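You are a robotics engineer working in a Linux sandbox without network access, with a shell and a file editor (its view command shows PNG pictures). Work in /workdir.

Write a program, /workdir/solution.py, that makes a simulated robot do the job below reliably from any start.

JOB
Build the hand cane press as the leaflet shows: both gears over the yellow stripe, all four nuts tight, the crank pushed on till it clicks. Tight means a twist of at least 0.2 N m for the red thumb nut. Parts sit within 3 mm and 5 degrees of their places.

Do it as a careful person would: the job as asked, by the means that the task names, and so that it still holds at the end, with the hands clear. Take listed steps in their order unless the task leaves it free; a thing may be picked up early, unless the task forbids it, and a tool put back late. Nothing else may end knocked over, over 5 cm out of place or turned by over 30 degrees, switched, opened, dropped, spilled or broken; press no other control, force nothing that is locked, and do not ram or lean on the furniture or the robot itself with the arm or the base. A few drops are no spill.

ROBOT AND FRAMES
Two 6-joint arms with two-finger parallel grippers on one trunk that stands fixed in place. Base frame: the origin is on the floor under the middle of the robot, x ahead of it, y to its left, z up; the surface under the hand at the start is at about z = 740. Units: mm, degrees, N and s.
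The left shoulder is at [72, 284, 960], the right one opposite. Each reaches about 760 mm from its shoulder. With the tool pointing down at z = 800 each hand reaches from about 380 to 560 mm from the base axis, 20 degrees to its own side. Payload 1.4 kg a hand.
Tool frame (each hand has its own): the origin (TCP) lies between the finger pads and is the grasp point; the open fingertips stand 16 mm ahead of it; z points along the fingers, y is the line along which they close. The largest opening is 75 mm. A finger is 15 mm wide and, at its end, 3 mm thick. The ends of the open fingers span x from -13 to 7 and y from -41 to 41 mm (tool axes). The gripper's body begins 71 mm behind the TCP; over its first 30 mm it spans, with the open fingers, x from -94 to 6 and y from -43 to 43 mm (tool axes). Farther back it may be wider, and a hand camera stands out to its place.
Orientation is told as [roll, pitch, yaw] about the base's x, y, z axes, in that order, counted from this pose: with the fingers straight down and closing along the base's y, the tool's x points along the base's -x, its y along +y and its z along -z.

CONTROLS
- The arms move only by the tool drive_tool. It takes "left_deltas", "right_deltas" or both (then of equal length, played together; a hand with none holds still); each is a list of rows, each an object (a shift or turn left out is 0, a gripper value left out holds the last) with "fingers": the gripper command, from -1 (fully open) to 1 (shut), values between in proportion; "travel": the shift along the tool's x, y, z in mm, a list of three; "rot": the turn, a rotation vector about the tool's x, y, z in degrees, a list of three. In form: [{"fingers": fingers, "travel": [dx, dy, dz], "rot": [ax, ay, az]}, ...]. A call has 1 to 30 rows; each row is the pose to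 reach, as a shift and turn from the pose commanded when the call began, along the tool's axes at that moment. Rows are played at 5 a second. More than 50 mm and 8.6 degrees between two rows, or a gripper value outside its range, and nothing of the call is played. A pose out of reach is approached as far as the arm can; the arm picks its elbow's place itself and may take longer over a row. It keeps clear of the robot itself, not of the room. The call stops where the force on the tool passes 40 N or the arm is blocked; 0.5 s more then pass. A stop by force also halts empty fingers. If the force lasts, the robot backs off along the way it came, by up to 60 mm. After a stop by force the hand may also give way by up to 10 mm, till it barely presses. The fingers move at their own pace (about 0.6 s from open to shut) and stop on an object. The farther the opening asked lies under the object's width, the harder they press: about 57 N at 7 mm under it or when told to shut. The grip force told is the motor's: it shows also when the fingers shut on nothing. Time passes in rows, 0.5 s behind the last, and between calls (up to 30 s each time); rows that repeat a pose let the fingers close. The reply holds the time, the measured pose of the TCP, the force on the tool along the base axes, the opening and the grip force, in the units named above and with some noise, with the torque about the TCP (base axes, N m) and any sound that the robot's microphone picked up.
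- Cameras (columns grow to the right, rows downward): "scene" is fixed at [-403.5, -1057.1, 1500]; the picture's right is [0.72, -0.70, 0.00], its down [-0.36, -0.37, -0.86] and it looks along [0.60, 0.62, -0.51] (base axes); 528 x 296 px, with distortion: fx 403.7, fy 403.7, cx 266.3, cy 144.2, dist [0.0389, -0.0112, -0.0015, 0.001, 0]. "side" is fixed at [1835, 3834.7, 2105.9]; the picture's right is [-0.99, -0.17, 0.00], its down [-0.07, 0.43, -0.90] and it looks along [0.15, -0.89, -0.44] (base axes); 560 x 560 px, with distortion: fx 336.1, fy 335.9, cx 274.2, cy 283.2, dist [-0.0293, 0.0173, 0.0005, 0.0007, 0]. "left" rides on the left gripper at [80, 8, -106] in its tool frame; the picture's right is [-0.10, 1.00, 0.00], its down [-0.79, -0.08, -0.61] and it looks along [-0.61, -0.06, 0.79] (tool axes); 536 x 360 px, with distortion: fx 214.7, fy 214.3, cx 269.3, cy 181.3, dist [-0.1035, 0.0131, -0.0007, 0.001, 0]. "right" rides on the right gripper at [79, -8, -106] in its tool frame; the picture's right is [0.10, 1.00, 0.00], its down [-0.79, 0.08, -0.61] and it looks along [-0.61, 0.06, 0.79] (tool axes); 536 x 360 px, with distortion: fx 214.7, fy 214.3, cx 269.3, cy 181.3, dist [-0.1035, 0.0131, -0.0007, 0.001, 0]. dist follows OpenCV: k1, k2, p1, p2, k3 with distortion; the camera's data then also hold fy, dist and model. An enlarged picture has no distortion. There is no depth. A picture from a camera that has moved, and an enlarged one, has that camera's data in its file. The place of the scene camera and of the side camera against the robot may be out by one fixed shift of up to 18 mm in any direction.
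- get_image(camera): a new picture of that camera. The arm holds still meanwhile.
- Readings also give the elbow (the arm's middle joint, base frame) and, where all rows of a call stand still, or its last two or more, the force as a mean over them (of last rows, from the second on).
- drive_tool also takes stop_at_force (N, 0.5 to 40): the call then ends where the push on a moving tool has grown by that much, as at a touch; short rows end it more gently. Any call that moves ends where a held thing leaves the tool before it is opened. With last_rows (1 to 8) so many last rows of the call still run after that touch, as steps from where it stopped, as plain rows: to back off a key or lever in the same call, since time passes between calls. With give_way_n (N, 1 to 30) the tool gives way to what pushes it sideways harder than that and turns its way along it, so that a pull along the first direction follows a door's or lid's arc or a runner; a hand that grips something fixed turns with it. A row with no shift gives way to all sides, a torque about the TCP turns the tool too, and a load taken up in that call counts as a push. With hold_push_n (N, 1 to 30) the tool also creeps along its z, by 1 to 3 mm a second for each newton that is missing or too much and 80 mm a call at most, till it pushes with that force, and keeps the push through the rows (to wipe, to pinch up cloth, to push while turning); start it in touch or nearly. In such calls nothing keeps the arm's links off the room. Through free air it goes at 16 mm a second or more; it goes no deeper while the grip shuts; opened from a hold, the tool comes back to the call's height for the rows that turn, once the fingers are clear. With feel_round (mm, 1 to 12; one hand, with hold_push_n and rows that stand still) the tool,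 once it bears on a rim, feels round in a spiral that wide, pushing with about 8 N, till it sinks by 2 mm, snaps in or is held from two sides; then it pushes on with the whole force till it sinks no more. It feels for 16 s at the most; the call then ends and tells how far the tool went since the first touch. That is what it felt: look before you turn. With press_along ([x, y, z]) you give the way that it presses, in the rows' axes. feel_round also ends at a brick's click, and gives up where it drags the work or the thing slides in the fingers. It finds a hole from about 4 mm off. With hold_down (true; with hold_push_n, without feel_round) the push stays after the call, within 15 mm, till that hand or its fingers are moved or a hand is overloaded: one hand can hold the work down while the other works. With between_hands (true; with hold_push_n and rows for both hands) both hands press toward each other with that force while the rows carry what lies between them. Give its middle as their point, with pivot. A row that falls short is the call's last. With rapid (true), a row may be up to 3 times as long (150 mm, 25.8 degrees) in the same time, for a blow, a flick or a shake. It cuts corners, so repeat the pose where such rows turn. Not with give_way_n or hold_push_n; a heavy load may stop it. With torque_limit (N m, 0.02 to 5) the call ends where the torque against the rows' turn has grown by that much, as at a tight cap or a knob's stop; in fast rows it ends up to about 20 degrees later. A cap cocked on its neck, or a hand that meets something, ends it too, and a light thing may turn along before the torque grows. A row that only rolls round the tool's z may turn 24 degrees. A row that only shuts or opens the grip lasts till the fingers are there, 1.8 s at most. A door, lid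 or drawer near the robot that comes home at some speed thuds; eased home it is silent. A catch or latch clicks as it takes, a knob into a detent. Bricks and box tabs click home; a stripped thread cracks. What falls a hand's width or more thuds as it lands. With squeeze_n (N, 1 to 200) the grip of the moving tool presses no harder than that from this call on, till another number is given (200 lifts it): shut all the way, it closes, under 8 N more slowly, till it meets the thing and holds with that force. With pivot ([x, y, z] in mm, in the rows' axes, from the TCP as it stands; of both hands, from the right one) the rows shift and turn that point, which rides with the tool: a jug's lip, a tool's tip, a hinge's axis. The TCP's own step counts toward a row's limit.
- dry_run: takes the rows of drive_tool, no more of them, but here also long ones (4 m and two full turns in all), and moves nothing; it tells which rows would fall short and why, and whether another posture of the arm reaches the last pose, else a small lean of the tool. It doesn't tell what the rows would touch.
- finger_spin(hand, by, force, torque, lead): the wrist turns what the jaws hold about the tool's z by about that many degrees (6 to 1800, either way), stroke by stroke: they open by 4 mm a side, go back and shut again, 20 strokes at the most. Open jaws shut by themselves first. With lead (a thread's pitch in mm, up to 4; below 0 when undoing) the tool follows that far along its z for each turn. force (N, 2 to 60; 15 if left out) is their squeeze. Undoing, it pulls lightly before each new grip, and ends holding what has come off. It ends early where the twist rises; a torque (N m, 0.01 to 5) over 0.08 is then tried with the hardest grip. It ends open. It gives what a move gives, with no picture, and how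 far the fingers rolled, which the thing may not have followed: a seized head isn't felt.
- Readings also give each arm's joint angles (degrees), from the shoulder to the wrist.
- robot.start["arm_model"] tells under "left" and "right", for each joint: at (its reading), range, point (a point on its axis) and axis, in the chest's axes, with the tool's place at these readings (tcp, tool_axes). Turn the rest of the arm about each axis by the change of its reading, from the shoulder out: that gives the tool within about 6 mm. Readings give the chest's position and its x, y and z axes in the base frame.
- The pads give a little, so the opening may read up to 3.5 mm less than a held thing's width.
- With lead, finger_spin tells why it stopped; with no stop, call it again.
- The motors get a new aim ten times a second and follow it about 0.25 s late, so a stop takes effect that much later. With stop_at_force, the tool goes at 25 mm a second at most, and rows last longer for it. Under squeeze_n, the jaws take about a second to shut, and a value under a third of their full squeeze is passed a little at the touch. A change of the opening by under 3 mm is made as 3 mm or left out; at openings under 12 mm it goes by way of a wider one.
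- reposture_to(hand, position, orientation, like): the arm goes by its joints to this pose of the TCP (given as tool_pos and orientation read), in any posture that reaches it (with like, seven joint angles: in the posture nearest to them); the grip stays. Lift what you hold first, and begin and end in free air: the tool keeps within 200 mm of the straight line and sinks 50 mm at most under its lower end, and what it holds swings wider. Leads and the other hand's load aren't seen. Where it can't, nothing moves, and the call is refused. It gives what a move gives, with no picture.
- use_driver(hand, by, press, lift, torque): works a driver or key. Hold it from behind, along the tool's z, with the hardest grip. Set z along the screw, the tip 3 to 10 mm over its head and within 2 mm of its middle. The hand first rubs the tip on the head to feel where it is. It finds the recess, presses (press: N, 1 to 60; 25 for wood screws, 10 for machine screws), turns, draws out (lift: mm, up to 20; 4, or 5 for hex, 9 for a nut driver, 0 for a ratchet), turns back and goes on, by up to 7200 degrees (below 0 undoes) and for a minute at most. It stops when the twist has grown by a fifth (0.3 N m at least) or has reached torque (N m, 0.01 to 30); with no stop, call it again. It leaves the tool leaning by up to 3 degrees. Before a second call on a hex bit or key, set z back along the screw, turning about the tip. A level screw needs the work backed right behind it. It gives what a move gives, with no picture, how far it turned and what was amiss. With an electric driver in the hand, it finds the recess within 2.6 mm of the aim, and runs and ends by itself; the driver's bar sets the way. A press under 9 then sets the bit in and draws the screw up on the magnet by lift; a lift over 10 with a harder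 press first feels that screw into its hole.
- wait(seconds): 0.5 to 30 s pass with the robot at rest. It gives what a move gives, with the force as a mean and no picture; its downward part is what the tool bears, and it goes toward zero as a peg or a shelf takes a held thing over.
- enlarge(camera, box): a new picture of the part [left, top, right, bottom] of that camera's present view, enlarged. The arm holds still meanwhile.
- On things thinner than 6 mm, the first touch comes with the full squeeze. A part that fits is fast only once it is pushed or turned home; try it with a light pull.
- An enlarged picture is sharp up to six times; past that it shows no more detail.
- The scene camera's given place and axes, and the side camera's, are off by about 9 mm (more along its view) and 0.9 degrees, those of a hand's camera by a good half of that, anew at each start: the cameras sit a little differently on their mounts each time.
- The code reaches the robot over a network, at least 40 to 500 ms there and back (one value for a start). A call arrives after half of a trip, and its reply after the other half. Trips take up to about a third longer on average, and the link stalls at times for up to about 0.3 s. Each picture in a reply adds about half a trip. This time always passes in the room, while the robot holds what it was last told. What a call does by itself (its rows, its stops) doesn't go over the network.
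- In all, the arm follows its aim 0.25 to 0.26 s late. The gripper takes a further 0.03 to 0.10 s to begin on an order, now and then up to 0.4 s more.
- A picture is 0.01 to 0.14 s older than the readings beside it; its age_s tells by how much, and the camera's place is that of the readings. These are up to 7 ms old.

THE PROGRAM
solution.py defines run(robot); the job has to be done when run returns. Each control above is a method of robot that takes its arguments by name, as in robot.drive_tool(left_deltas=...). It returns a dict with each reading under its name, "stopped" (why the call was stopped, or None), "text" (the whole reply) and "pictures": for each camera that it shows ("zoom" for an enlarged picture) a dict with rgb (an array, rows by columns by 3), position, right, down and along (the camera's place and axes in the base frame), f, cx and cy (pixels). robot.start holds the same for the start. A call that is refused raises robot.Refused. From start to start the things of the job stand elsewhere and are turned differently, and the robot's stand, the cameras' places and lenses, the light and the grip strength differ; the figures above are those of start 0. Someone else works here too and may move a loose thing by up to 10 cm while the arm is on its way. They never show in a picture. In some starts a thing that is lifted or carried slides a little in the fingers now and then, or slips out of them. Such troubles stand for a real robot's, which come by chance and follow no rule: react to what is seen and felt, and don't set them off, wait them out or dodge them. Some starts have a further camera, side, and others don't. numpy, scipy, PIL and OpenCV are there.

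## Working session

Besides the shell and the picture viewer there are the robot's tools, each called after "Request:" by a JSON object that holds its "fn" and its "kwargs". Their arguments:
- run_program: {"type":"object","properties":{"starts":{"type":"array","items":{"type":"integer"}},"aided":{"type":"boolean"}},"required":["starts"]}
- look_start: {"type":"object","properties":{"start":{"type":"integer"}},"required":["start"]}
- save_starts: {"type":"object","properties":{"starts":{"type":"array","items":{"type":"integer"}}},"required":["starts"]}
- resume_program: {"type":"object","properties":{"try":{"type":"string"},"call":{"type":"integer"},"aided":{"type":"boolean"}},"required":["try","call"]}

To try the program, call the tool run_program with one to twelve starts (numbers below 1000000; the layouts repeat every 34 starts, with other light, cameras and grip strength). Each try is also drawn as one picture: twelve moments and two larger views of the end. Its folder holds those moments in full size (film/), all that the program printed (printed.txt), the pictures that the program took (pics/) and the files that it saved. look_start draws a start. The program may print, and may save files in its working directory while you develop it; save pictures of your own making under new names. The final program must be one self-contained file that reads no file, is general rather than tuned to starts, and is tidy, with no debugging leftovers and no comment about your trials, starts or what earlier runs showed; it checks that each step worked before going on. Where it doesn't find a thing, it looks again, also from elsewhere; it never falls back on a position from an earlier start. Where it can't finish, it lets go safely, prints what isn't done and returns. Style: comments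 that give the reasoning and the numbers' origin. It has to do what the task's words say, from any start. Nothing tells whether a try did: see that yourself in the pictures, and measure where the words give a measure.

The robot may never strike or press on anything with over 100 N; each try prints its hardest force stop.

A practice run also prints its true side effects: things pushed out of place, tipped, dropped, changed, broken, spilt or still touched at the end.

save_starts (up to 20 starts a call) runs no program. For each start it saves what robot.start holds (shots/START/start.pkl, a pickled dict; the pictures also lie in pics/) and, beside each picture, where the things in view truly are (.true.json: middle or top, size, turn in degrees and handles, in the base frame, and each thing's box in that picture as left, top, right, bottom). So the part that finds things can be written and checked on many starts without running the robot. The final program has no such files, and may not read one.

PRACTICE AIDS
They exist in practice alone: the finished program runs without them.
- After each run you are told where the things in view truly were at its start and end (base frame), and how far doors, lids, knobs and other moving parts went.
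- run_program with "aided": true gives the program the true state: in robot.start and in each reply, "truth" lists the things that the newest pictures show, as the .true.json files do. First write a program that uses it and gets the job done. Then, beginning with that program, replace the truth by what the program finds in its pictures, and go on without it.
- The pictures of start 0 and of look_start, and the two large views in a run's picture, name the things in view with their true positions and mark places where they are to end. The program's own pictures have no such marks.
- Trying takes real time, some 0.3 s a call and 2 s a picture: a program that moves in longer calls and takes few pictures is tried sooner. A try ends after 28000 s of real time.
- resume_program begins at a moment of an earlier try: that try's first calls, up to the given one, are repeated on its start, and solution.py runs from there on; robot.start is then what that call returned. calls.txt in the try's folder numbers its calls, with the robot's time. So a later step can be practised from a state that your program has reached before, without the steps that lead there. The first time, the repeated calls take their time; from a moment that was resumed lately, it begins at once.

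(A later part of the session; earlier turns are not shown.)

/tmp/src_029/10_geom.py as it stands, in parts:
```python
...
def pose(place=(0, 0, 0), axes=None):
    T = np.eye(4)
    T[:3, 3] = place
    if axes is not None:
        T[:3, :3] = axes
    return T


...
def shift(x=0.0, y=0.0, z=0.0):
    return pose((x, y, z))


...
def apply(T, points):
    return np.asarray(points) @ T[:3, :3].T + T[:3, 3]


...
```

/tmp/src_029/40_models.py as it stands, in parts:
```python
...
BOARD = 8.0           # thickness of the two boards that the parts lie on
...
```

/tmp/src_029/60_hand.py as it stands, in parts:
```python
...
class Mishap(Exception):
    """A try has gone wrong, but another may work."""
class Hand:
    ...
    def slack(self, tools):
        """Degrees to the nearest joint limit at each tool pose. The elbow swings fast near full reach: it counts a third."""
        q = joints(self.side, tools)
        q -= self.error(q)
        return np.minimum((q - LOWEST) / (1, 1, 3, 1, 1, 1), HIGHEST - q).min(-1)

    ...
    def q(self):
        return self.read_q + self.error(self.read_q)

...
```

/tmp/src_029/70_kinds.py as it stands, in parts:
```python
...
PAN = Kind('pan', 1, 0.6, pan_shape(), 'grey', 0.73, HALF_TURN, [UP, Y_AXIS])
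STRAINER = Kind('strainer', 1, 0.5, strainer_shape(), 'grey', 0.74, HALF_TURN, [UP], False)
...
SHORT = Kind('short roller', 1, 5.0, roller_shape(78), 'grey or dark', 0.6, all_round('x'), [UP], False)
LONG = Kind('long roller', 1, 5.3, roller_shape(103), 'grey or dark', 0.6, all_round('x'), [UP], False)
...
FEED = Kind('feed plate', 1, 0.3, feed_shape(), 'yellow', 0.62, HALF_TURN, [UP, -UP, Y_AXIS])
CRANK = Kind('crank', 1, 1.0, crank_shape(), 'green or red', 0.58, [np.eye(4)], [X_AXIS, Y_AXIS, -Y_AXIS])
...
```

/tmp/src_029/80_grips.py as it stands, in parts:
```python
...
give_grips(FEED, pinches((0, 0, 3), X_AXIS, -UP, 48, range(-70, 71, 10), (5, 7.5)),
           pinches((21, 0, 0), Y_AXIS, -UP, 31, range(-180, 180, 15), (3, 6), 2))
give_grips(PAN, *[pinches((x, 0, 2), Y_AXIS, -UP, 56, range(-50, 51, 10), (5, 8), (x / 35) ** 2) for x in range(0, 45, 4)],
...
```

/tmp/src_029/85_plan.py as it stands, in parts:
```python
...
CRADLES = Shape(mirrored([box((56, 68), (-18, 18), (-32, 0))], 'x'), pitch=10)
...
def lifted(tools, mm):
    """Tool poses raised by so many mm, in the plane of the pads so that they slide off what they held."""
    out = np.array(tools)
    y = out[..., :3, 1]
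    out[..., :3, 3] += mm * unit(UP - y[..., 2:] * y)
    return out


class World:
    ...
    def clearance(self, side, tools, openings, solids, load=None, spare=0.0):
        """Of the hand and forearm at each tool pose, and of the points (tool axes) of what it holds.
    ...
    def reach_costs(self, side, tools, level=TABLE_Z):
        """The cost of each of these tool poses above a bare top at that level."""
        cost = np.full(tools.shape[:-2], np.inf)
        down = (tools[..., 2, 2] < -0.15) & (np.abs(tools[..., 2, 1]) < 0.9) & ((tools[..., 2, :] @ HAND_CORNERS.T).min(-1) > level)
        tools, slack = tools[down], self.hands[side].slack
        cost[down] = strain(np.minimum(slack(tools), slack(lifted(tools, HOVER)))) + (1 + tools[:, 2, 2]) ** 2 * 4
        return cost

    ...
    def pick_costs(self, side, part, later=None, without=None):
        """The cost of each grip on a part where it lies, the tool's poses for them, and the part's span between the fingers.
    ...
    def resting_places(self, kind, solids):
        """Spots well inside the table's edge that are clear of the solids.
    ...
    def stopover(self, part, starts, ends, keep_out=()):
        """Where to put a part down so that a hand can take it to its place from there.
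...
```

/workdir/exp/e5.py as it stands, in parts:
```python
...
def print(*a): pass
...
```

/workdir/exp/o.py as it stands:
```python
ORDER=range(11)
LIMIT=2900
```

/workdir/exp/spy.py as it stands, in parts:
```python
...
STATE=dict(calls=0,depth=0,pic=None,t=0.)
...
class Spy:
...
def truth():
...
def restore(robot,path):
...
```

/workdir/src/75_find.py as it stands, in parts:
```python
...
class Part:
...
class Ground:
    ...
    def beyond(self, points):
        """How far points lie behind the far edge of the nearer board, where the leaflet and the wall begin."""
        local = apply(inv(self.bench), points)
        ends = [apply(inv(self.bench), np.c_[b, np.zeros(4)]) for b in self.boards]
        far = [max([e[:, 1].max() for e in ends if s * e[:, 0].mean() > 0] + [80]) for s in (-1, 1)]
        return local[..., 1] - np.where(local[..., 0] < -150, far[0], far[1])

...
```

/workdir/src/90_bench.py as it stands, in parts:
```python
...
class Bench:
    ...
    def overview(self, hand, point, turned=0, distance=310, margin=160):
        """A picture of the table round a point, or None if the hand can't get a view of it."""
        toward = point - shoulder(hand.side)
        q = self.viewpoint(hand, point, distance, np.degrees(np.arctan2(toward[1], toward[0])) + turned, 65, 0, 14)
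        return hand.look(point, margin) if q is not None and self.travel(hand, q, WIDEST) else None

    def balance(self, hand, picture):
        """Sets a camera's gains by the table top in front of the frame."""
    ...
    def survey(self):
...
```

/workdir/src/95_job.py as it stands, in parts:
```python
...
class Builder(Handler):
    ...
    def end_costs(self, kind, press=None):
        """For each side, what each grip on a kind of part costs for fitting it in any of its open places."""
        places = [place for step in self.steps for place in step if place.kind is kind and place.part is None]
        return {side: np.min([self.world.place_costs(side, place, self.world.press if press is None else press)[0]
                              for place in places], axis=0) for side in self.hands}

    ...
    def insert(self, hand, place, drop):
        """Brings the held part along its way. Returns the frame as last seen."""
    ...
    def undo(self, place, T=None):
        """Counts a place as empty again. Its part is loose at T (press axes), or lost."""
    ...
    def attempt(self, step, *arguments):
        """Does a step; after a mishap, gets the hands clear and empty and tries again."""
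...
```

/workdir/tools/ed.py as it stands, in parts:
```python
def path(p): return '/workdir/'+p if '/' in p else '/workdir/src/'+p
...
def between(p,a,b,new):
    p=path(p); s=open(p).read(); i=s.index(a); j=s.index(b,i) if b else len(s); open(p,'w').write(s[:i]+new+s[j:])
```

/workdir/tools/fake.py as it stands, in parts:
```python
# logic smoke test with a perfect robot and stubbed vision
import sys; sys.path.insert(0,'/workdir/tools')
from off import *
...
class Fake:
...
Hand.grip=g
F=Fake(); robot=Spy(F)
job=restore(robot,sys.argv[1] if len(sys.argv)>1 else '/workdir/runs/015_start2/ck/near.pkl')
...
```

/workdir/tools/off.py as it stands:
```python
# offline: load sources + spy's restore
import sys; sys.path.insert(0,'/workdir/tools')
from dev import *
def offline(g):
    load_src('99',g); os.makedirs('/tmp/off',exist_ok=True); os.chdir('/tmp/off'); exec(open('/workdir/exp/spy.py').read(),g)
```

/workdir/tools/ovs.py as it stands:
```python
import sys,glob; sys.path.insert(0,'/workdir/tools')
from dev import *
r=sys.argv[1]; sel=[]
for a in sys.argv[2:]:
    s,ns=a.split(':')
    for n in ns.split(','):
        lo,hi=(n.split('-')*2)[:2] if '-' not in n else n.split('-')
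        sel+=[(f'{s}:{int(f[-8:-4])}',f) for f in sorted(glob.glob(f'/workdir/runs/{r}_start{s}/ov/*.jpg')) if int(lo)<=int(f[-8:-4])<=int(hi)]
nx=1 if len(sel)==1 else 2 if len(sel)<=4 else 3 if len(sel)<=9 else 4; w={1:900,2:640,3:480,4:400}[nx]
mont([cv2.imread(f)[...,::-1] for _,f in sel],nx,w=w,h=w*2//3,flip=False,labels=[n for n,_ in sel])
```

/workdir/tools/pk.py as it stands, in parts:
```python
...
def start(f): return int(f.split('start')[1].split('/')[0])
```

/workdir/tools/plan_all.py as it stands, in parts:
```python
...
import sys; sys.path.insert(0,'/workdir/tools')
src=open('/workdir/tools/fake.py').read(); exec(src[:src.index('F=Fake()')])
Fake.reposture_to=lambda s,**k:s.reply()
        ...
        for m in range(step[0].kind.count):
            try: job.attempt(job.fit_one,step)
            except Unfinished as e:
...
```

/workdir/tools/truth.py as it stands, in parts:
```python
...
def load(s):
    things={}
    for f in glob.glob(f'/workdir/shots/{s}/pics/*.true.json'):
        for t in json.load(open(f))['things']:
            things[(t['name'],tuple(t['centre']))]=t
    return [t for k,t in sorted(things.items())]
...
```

```bash
cd /workdir && cat > /tmp/l0.py <<'E'
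import sys; sys.path.insert(0,'/workdir/tools')
src=open('/workdir/tools/fake.py').read(); exec(src[:src.index('F=Fake()')])
F=Fake(); job=restore(Spy(F),'/workdir/runs/027_start0/ck/survey.pkl'); w=job.world
short=[p for p in w.parts if p.kind is SHORT][0]
print(short.pose.round(2))
for dx in (0,):
    T=short.pose.copy(); T[:3,3]=apply(short.pose,(0,0,0))+np.array([786-718,-189+128,0]); 
    T=T@shift(x=-12.5)
    long=Part(LONG,T); w.parts.append(long); w.fixtures.append((CRADLES,T))
for p in w.parts:
    if p.kind in (FEED,SHORT,LONG,PAN,STRAINER):
        print(p.kind.name,p.middle,[ (round(float(w.pick_costs(side,p)[0].min()),1)) for side in (1,-1)], 'beyond',w.ground.beyond(p.middle))
feed=[p for p in w.parts if p.kind is FEED][0]
print(feed.pose.round(2))
for side in (1,-1):
    tools=feed.pose@FEED.grips
    print(side, w.reach_costs(side,tools).min(), job.hands[side].slack(tools).max())
    tools=long.pose@LONG.grips
    print(side, w.reach_costs(side,tools).min(), job.hands[side].slack(tools).max())
import json
for t in json.load(open('/workdir/shots/0/pics/000_scene.true.json')):
    if any(k in t['name'] for k in ('roller','feed','pan')): print({k:v for k,v in t.items() if k!='box'})
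E
python3 /tmp/l0.py; sed -n '/def stopover/,$p' src/85_plan.py;  sed -n '/def resting_places/,/def stopover/p' src/85_plan.py
```

```text
[[  -0.6    0.8   -0.   710. ]
 [  -0.8   -0.6   -0.  -131.5]
 [  -0.     0.     1.   779.8]
 [   0.     0.     0.     1. ]]
feed plate [637.7  64.6 759.9] [18.6, 16.2] beyond -332.31669270793446
short roller [ 714.5 -124.8  779.8] [inf, 0.5] beyond -144.27053872065449
pan [673.  -34.8 761.6] [3.7, 1.3] beyond -237.22097983638434
strainer [ 602.  -148.1  758.7] [5.3, 0.2] beyond -207.57177736421727
long roller [ 782.5 -185.8  779.8] [inf, inf] beyond -53.04346034829314
[[  0.7  -0.8  -0.  637.7]
 [  0.8   0.7   0.   64.6]
 [  0.   -0.    1.  760.2]
 [  0.    0.    0.    1. ]]
1 inf 23.873633787380403
1 inf -2.0705525405681353
-1 inf 19.44390108100725
-1 1.4400657178440166 15.126352686155903
    def stopover(self, part, starts, ends, keep_out=()):
        """Where to put a part down so that a hand can take it to its place from there.

        starts and ends: for each side, the costs of the grips for taking it now and for fitting it.
        Returns (cost, side, pose, that side's grip costs there), or None.
        """
        kind, solids = part.kind, self.solids(part) + list(keep_out)
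        poses, extra = self.resting_places(kind, solids)
        reach = {side: np.vstack([self.reach_costs(side, some[:, None, None] @ kind.grips, some[0, 2, 3] + kind.lowest(some[0, :3, :3])).min(-1)
                                  for some in poses]) for side in starts}
        spots, poses, extra = np.indices(extra.shape)[0].ravel(), poses.reshape(-1, 4, 4), extra.ravel()
        first, last = [{side: cost.min(1) + kind.grip_costs for side, cost in costs.items()} for costs in (starts, ends)]

        def cheapest(costs, there):
            return np.min([(costs[side] + there[side]).min(-1) for side in there], axis=0)

        def total(there):
            return cheapest(first, there) + np.minimum(cheapest(last, there), 80)

        # A grip that won't do for fitting it may still do for carrying it on to a second stop.
        onward = extra + cheapest(last, reach)
        last = {side: np.minimum(last[side], 25 + kind.grip_costs + (reach[side] + onward[:, None]).min(0)) for side in reach}
        bounds = extra + total(reach)
        best, tried = (np.inf,), np.zeros(spots[-1] + 1)
        for k in np.argsort(bounds):
            if bounds[k] >= best[0] - 3 or tried.sum() >= 30 and best[0] < np.inf:
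                break
            if tried[spots[k]] < (4 if best[0] < np.inf else 10):
                tried[spots[k]] += 1
                wanted = {side: (first[side] < np.inf) | (last[side] + reach[side][k] < bounds[k] + 8) for side in starts}
                there = {side: self.table_costs(side, kind.widths, poses[k] @ kind.grips, solids, wanted[side]) for side in starts}
                cost = extra[k] + total({side: there[side].min(1) for side in there})
                if cost < best[0]:
                    side = min(there, key=lambda side: (first[side] + there[side].min(1)).min())
                    best = (cost, side, poses[k], there[side])
        return best if best[0] < np.inf else None


    def resting_places(self, kind, solids):
        """Spots well inside the table's edge that are clear of the solids.

        Returns for each spot the poses in which a part could rest there, and their costs.
        """
        ground, shape, cells = self.ground, kind.shape, self.ground.cells.copy()
        cells[..., 2] = ground.height(cells)
        free = np.min([solid.distance(apply(inv(T), cells[::2, ::2] + (0, 0, z))) for solid, T in solids for z in (5, 25)], axis=0)
        spots = cells[::5, ::5].reshape(-1, 3)
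        spots = spots[(ground.within(ground.table, spots) > min(shape.radius, 45) + 15) & (ground.beyond(spots) < -shape.radius)]
        rests = kind.flat[::1 if len(kind.twins) > 4 else 3]
        outlines = (box(*np.linspace(shape.probes[0], shape.probes[-1], 4).T) - shape.middle) @ rests.transpose(0, 2, 1)
        covered = spots[:, None, None, :2] + outlines[..., :2]      # by each spot and way of resting
        index = np.round((covered - cells[0, 0, :2]) @ ground.bench[:2, 1::-1] / (2 * ground.CELL)).astype(int)
        index = tuple(np.moveaxis(np.clip(index, 0, np.array(free.shape) - 1), -1, 0))
        clear, board = free[index].min(-1), ground.on_board(cells[::2, ::2])[index]
        cost = np.where(clear > 10, (np.maximum(60 - clear, 0) / 20) ** 2, np.inf) + (norm(spots[:, None, :2] - (400, 0)) / 250) ** 2
        cost += 25 * ((board.min(-1) < 2) & (board.max(-1) > -8))      # on a board's edge it would lean
        cost += 3 * (1 - (rests[:, None] @ kind.twins[:, :3, :3])[..., 2, 2].max(-1))      # rather upright
        best = []
        for k in np.argsort(cost.min(1)):
            if len(best) < 24 and all(norm(spots[k] - spots[best]) > 44):
                best.append(k)
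        return np.array([[pose(spot - R @ shape.middle * (1, 1, 0) - UP * kind.lowest(R), R) for R in rests] for spot in spots[best]]), cost[best]

    def stopover(self, part, starts, ends, keep_out=()):Traceback (most recent call last):
  File "/tmp/l0.py", line 22, in <module>
    if any(k in t['name'] for k in ('roller','feed','pan')): print({k:v for k,v in t.items() if k!='box'})
       ~~~^^^^^^^^^^^^^^^^^^^^^^^^^^^^^^^^^^^^^^^^^^^^^^^^^
  File "/tmp/l0.py", line 22, in <genexpr>
    if any(k in t['name'] for k in ('roller','feed','pan')): print({k:v for k,v in t.items() if k!='box'})
                ~^^^^^^^^
TypeError: string indices must be integers, not 'str'
```

```bash
cd /workdir && cat > /tmp/l0.py <<'E'
import sys; sys.path.insert(0,'/workdir/tools')
src=open('/workdir/tools/plan_all.py').read(); 
src=src.replace("    out=[]\n","""    out=[]; w=job.world
    short=[p for p in w.parts if p.kind is SHORT][0]
    T=short.pose.copy(); T[:3,3]+=np.array([786-718,-189+128,0]); T=T@shift(x=-12.5)
    w.parts.append(Part(LONG,T)); w.fixtures.append((CRADLES,T))
""").replace("            try: job.attempt(job.fit_one,step)","""            if step[0].kind in (FEED,LONG):
                p=[p for p in w.parts if p.kind is step[0].kind][0]; print(p.kind.name,p.middle,[float(w.pick_costs(s,p)[0].min()) for s in (1,-1)])
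                if p.kind is FEED: print([(q.kind.name,q.middle) for q in w.parts if not q.fitted])
                else:
                    tools=p.pose@LONG.grips; rc=w.reach_costs(-1,tools); i,j=np.nonzero(rc<np.inf)
                    for name,solids in (('all',w.solids(p)),('none',[])):
                        print(name,[w.clearance(-1,lifted(tools[i,j],mm),59,solids).max() for mm in (0,25,60)])
            try: job.attempt(job.fit_one,step)""")
sys.argv=['','0']
exec(src)
E
python3 /tmp/l0.py
```

```text
long roller [ 782.5 -185.8  779.8] [inf, 22.682835914075177]
all [np.float64(-1.564453125), np.float64(4.53757381439209), np.float64(8.0)]
none [np.float64(-1.564453125), np.float64(8.0), np.float64(8.0)]
feed plate [637.7  64.6 759.9] [18.597735231067134, 16.20070865775469]
[('feed plate', array([637.7,  64.6, 759.9])), ('crank', array([ 311.1, -520.5,  760. ]))]
0 [ 428. -235.] near(putr[495,-26]) pan(putr[549,-376]) brass(c22) long(c24) feed(search FAIL no feed plat) crank([60]) T851 cpu28
```

```bash
cd /workdir && cat > /tmp/l0.py <<'E'
import sys; sys.path.insert(0,'/workdir/tools')
src=open('/workdir/tools/fake.py').read(); exec(src[:src.index('F=Fake()')])
F=Fake(); job=restore(Spy(F),'/workdir/runs/027_start0/ck/survey.pkl'); w=job.world
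w.parts=[p for p in w.parts if p.kind in (FEED,CRANK)]
feed=w.parts[0]
ends=job.end_costs(FEED)
print({s:(np.isfinite(e.min(1)).sum()) for s,e in ends.items()}, len(FEED.grips))
starts={s:w.pick_costs(s,feed)[0] for s in (1,-1)}
for s in starts:
    i=np.flatnonzero(np.isfinite(starts[s].min(1))); print(s,i,starts[s].min(1)[i],FEED.widths[i],ends[s].min(1)[i])
st=w.stopover(feed,starts,ends); print(st and st[:3])
poses,extra=w.resting_places(FEED,w.solids(feed)); print(poses[:,0,:2,3].round(),extra.min(1))
E
python3 /tmp/l0.py
```

```text
{1: np.int64(2), -1: np.int64(11)} 86
1 [26 28 35 37 39 41 53] [20.3 20.3 19.1 19.1 18.6 18.6 20. ] [31 31 31 31 31 31 31] [inf inf inf inf inf inf inf]
-1 [53] [16.2] [31] [inf]
None
[[ 474.  -69.]
 [ 442. -100.]
 [ 505.  -37.]
 [ 410. -132.]
 [ 378. -164.]
 [ 548.  -79.]
 [ 453. -153.]
 [ 580.  -47.]
 [ 410. -196.]
 [ 347. -196.]
 [ 612.  -15.]
 [ 612.  -79.]
 [ 379. -228.]
 [ 315. -228.]
 [ 643.  -47.]
 [ 580. -111.]
 [ 654.   91.]
 [ 294. -270.]
 [ 696.   70.]
 [ 739.   49.]
 [ 315. -355.]
 [ 771.   17.]
 [ 252. -355.]
 [ 347. -260.]] [0.2 0.2 0.2 0.3 0.4 0.5 0.5 0.6 0.6 0.7 0.7 0.8 0.8 0.9 1.  1.1 1.2 1.4 1.5 1.9 2.2 2.2 2.4 2.5]
```

```bash
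cd /workdir && sed -i 's/pinches((21, 0, 0), Y_AXIS, -UP, 31, range(-180, 180, 15), (3, 6), 2))/pinches((21, 0, 0), Y_AXIS, -UP, 31, range(-180, 180, 15), (3, 6, 10), 2))/' src/80_grips.py && python3 /tmp/l0.py | head -8; ls runs/027_start0/ov | head -80 | tr '\n' ' '; grep -n 'tour\|overview\|note_parts' runs/027_start0/log.txt | cut -c1-100 | head -50
```

```text
{1: np.int64(2), -1: np.int64(13)} 126
1 [36 38 40 49 51 55 57 75 77] [20.3 20.3 20.6 19.1 19.1 18.6 18.6 20.  18.4] [31 31 31 31 31 31 31 31 31] [inf inf inf inf inf inf inf inf inf]
-1 [75 77] [16.2  3.7] [31 31] [inf inf]
(np.float64(8.481783625831811), -1, array([[  0.6,  -0.8,   0. , 473.7],
       [  0.8,   0.6,  -0. , -68.5],
       [  0. ,   0. ,   1. , 752. ],
       [  0. ,   0. ,   0. ,   1. ]]))
[[ 474.  -69.]
0004.jpg 0004.pkl 0005.jpg 0005.pkl 0008.jpg 0008.pkl 0009.jpg 0009.pkl 0012.jpg 0012.pkl 0014.jpg 0014.pkl 0016.jpg 0016.pkl 0018.jpg 0018.pkl 0020.jpg 0020.pkl 0023.jpg 0023.pkl 0025.jpg 0025.pkl 0027.jpg 0027.pkl 0029.jpg 0029.pkl 0031.jpg 0031.pkl 0033.jpg 0033.pkl 0035.jpg 0035.pkl 0037.jpg 0037.pkl 0039.jpg 0039.pkl 0041.jpg 0041.pkl 0044.jpg 0044.pkl 0046.jpg 0046.pkl 0048.jpg 0048.pkl 0050.jpg 0050.pkl 0053.jpg 0053.pkl 0055.jpg 0055.pkl 0057.jpg 0057.pkl 0059.jpg 0059.pkl 0061.jpg 0061.pkl 0064.jpg 0064.pkl 0066.jpg 0066.pkl 0068.jpg 0068.pkl 0070.jpg 0070.pkl 61:  31   tour
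62:  31     overview left [ 442.2 -178.2  748. ] 0 310
64:  33     overview -> .
65:  33     overview left [555.1 -79.  748. ] 0 310
67:  35     overview -> .
68:  35     overview left [668.   34.4 748. ] 0 310
70:  37     overview -> .
71:  37     overview left [788.4 -85.6 748. ] 0 310
73:  39     overview -> .
74:  39     overview left [ 675.5 -198.9  748. ] 0 310
76:  41     overview -> .
77:  41     overview right [ 371.6 -249.1  748. ] 0 310
80:  44     overview -> .
81:  44     overview right [ 272.8 -362.4  748. ] 0 310
83:  46     overview -> .
84:  46     overview right [ 159.9 -475.8  748. ] 0 310
85:  46     overview -> None
86:  46     overview right [ 280.4 -595.8  748. ] 0 310
88:  48     overview -> .
89:  48     overview right [ 393.3 -482.4  748. ] 0 310
91:  50     overview -> .
92:  50   tour -> .
93:  50   note_parts .
111:  50   note_parts -> .
112:  50   tour 25 260
113:  50     overview left [ 442.2 -178.2  748. ] 25 260
116:  53     overview -> .
117:  53     overview left [555.1 -79.  748. ] 25 260
119:  55     overview -> .
120:  55     overview left [668.   34.4 748. ] 25 260
122:  57     overview -> .
123:  57     overview left [788.4 -85.6 748. ] 25 260
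125:  59     overview -> .
126:  59     overview left [ 675.5 -198.9  748. ] 25 260
128:  61     overview -> .
129:  61     overview right [ 371.6 -249.1  748. ] -25 260
132:  64     overview -> .
133:  64     overview right [ 272.8 -362.4  748. ] -25 260
135:  66     overview -> .
136:  66     overview right [ 159.9 -475.8  748. ] -25 260
137:  66     overview -> None
138:  66     overview right [ 280.4 -595.8  748. ] -25 260
140:  68     overview -> .
141:  68     overview right [ 393.3 -482.4  748. ] -25 260
143:  70     overview -> .
144:  70   tour -> .
145:  70   note_parts .
146:  70   note_parts -> ()
```

```bash
cd /workdir && python3 tools/ovs.py 027 0:35,37,39,41,57,59
```

```text
(no output)
```

View /workdir/view/a.png

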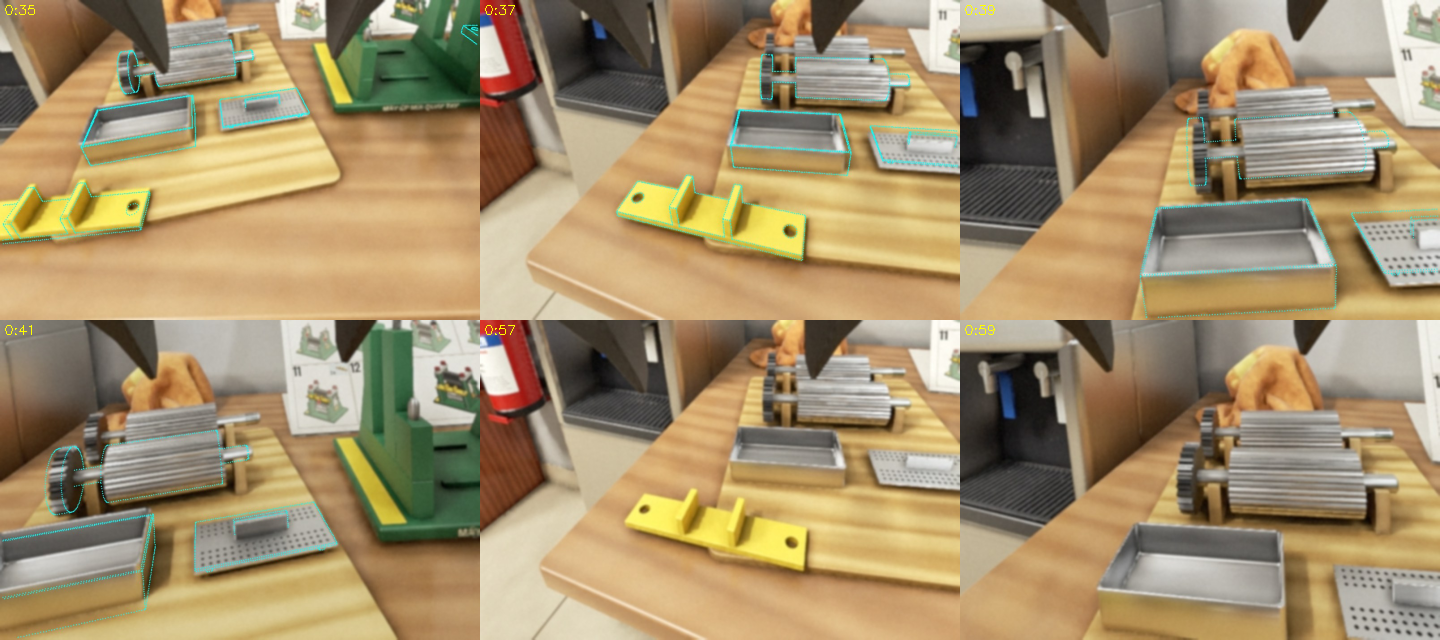

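```bash
cd /workdir && python3 - <<'E'
import sys; sys.path.insert(0,'/workdir/tools')
from ed import *
between('90_bench.py','''        for side, hand in self.hands.items():
            for x, y in ((50''','''        return pictures''','''        for side, (x, y) in itertools.product(self.hands, ((50, -170), (200, -160), (360, -160), (360, 10), (200, 10))):
            point = apply(self.stands[0], (-side * x, y, BOARD))
            hand = self.hands[side if x < 100 or side * point[1] > -60 else -side]      # the table may stand askew
            picture = self.overview(hand, point, turned * hand.side, distance)
            if picture is not None:
                pictures.append(picture)
                if x < 100 and len(self.stands) == 1:
                    self.balance(hand, picture)
''')
E
cat > exp/force.py <<'E'
_cp=Builder.check_place
def cp_(s,hand,place):
    _cp(s,hand,place)
    if place.kind is STRAINER and not STATE.get('forced') and int(s.robot.start['left_tool_pos'][0]*10)%3==0:
        STATE['forced']=True; truth(); s.undo(place,place.pose); raise Mishap('TEST retake')
Builder.check_place=cp_
E
python3 tools/plan_all.py 0 20 22 2>&1 | tail -4; cp -r src /tmp/src_030; tools/build.sh 99 exp/spy.py exp/o.py exp/force.py exp/r1.py; du -sh runs; df -h /workdir | tail -1
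```

```text
0 [ 428. -235.] near(putr[495,-26]) pan(putr[549,-376]) brass(c22) long(FAIL no long roll) feed(putr[368,-429]) crank([60]) T803 cpu32
20 [428. 136.] near(putl[407,286] putr[426,-194]) long(FAIL no long roll) nut(stroke155/-20) nut(putr[405,-45]) feed(FAIL no feed plat) crank(putr[500,-112] c14 [90]) T852 cpu29
22 [428.  76.] near(putl[333,239]) nut(stroke145/-35) nut(FAIL no nut could) crank(c14 [90]) T805 cpu22
11G	runs
/dev/vda        252G   12G   70G  15% /
```

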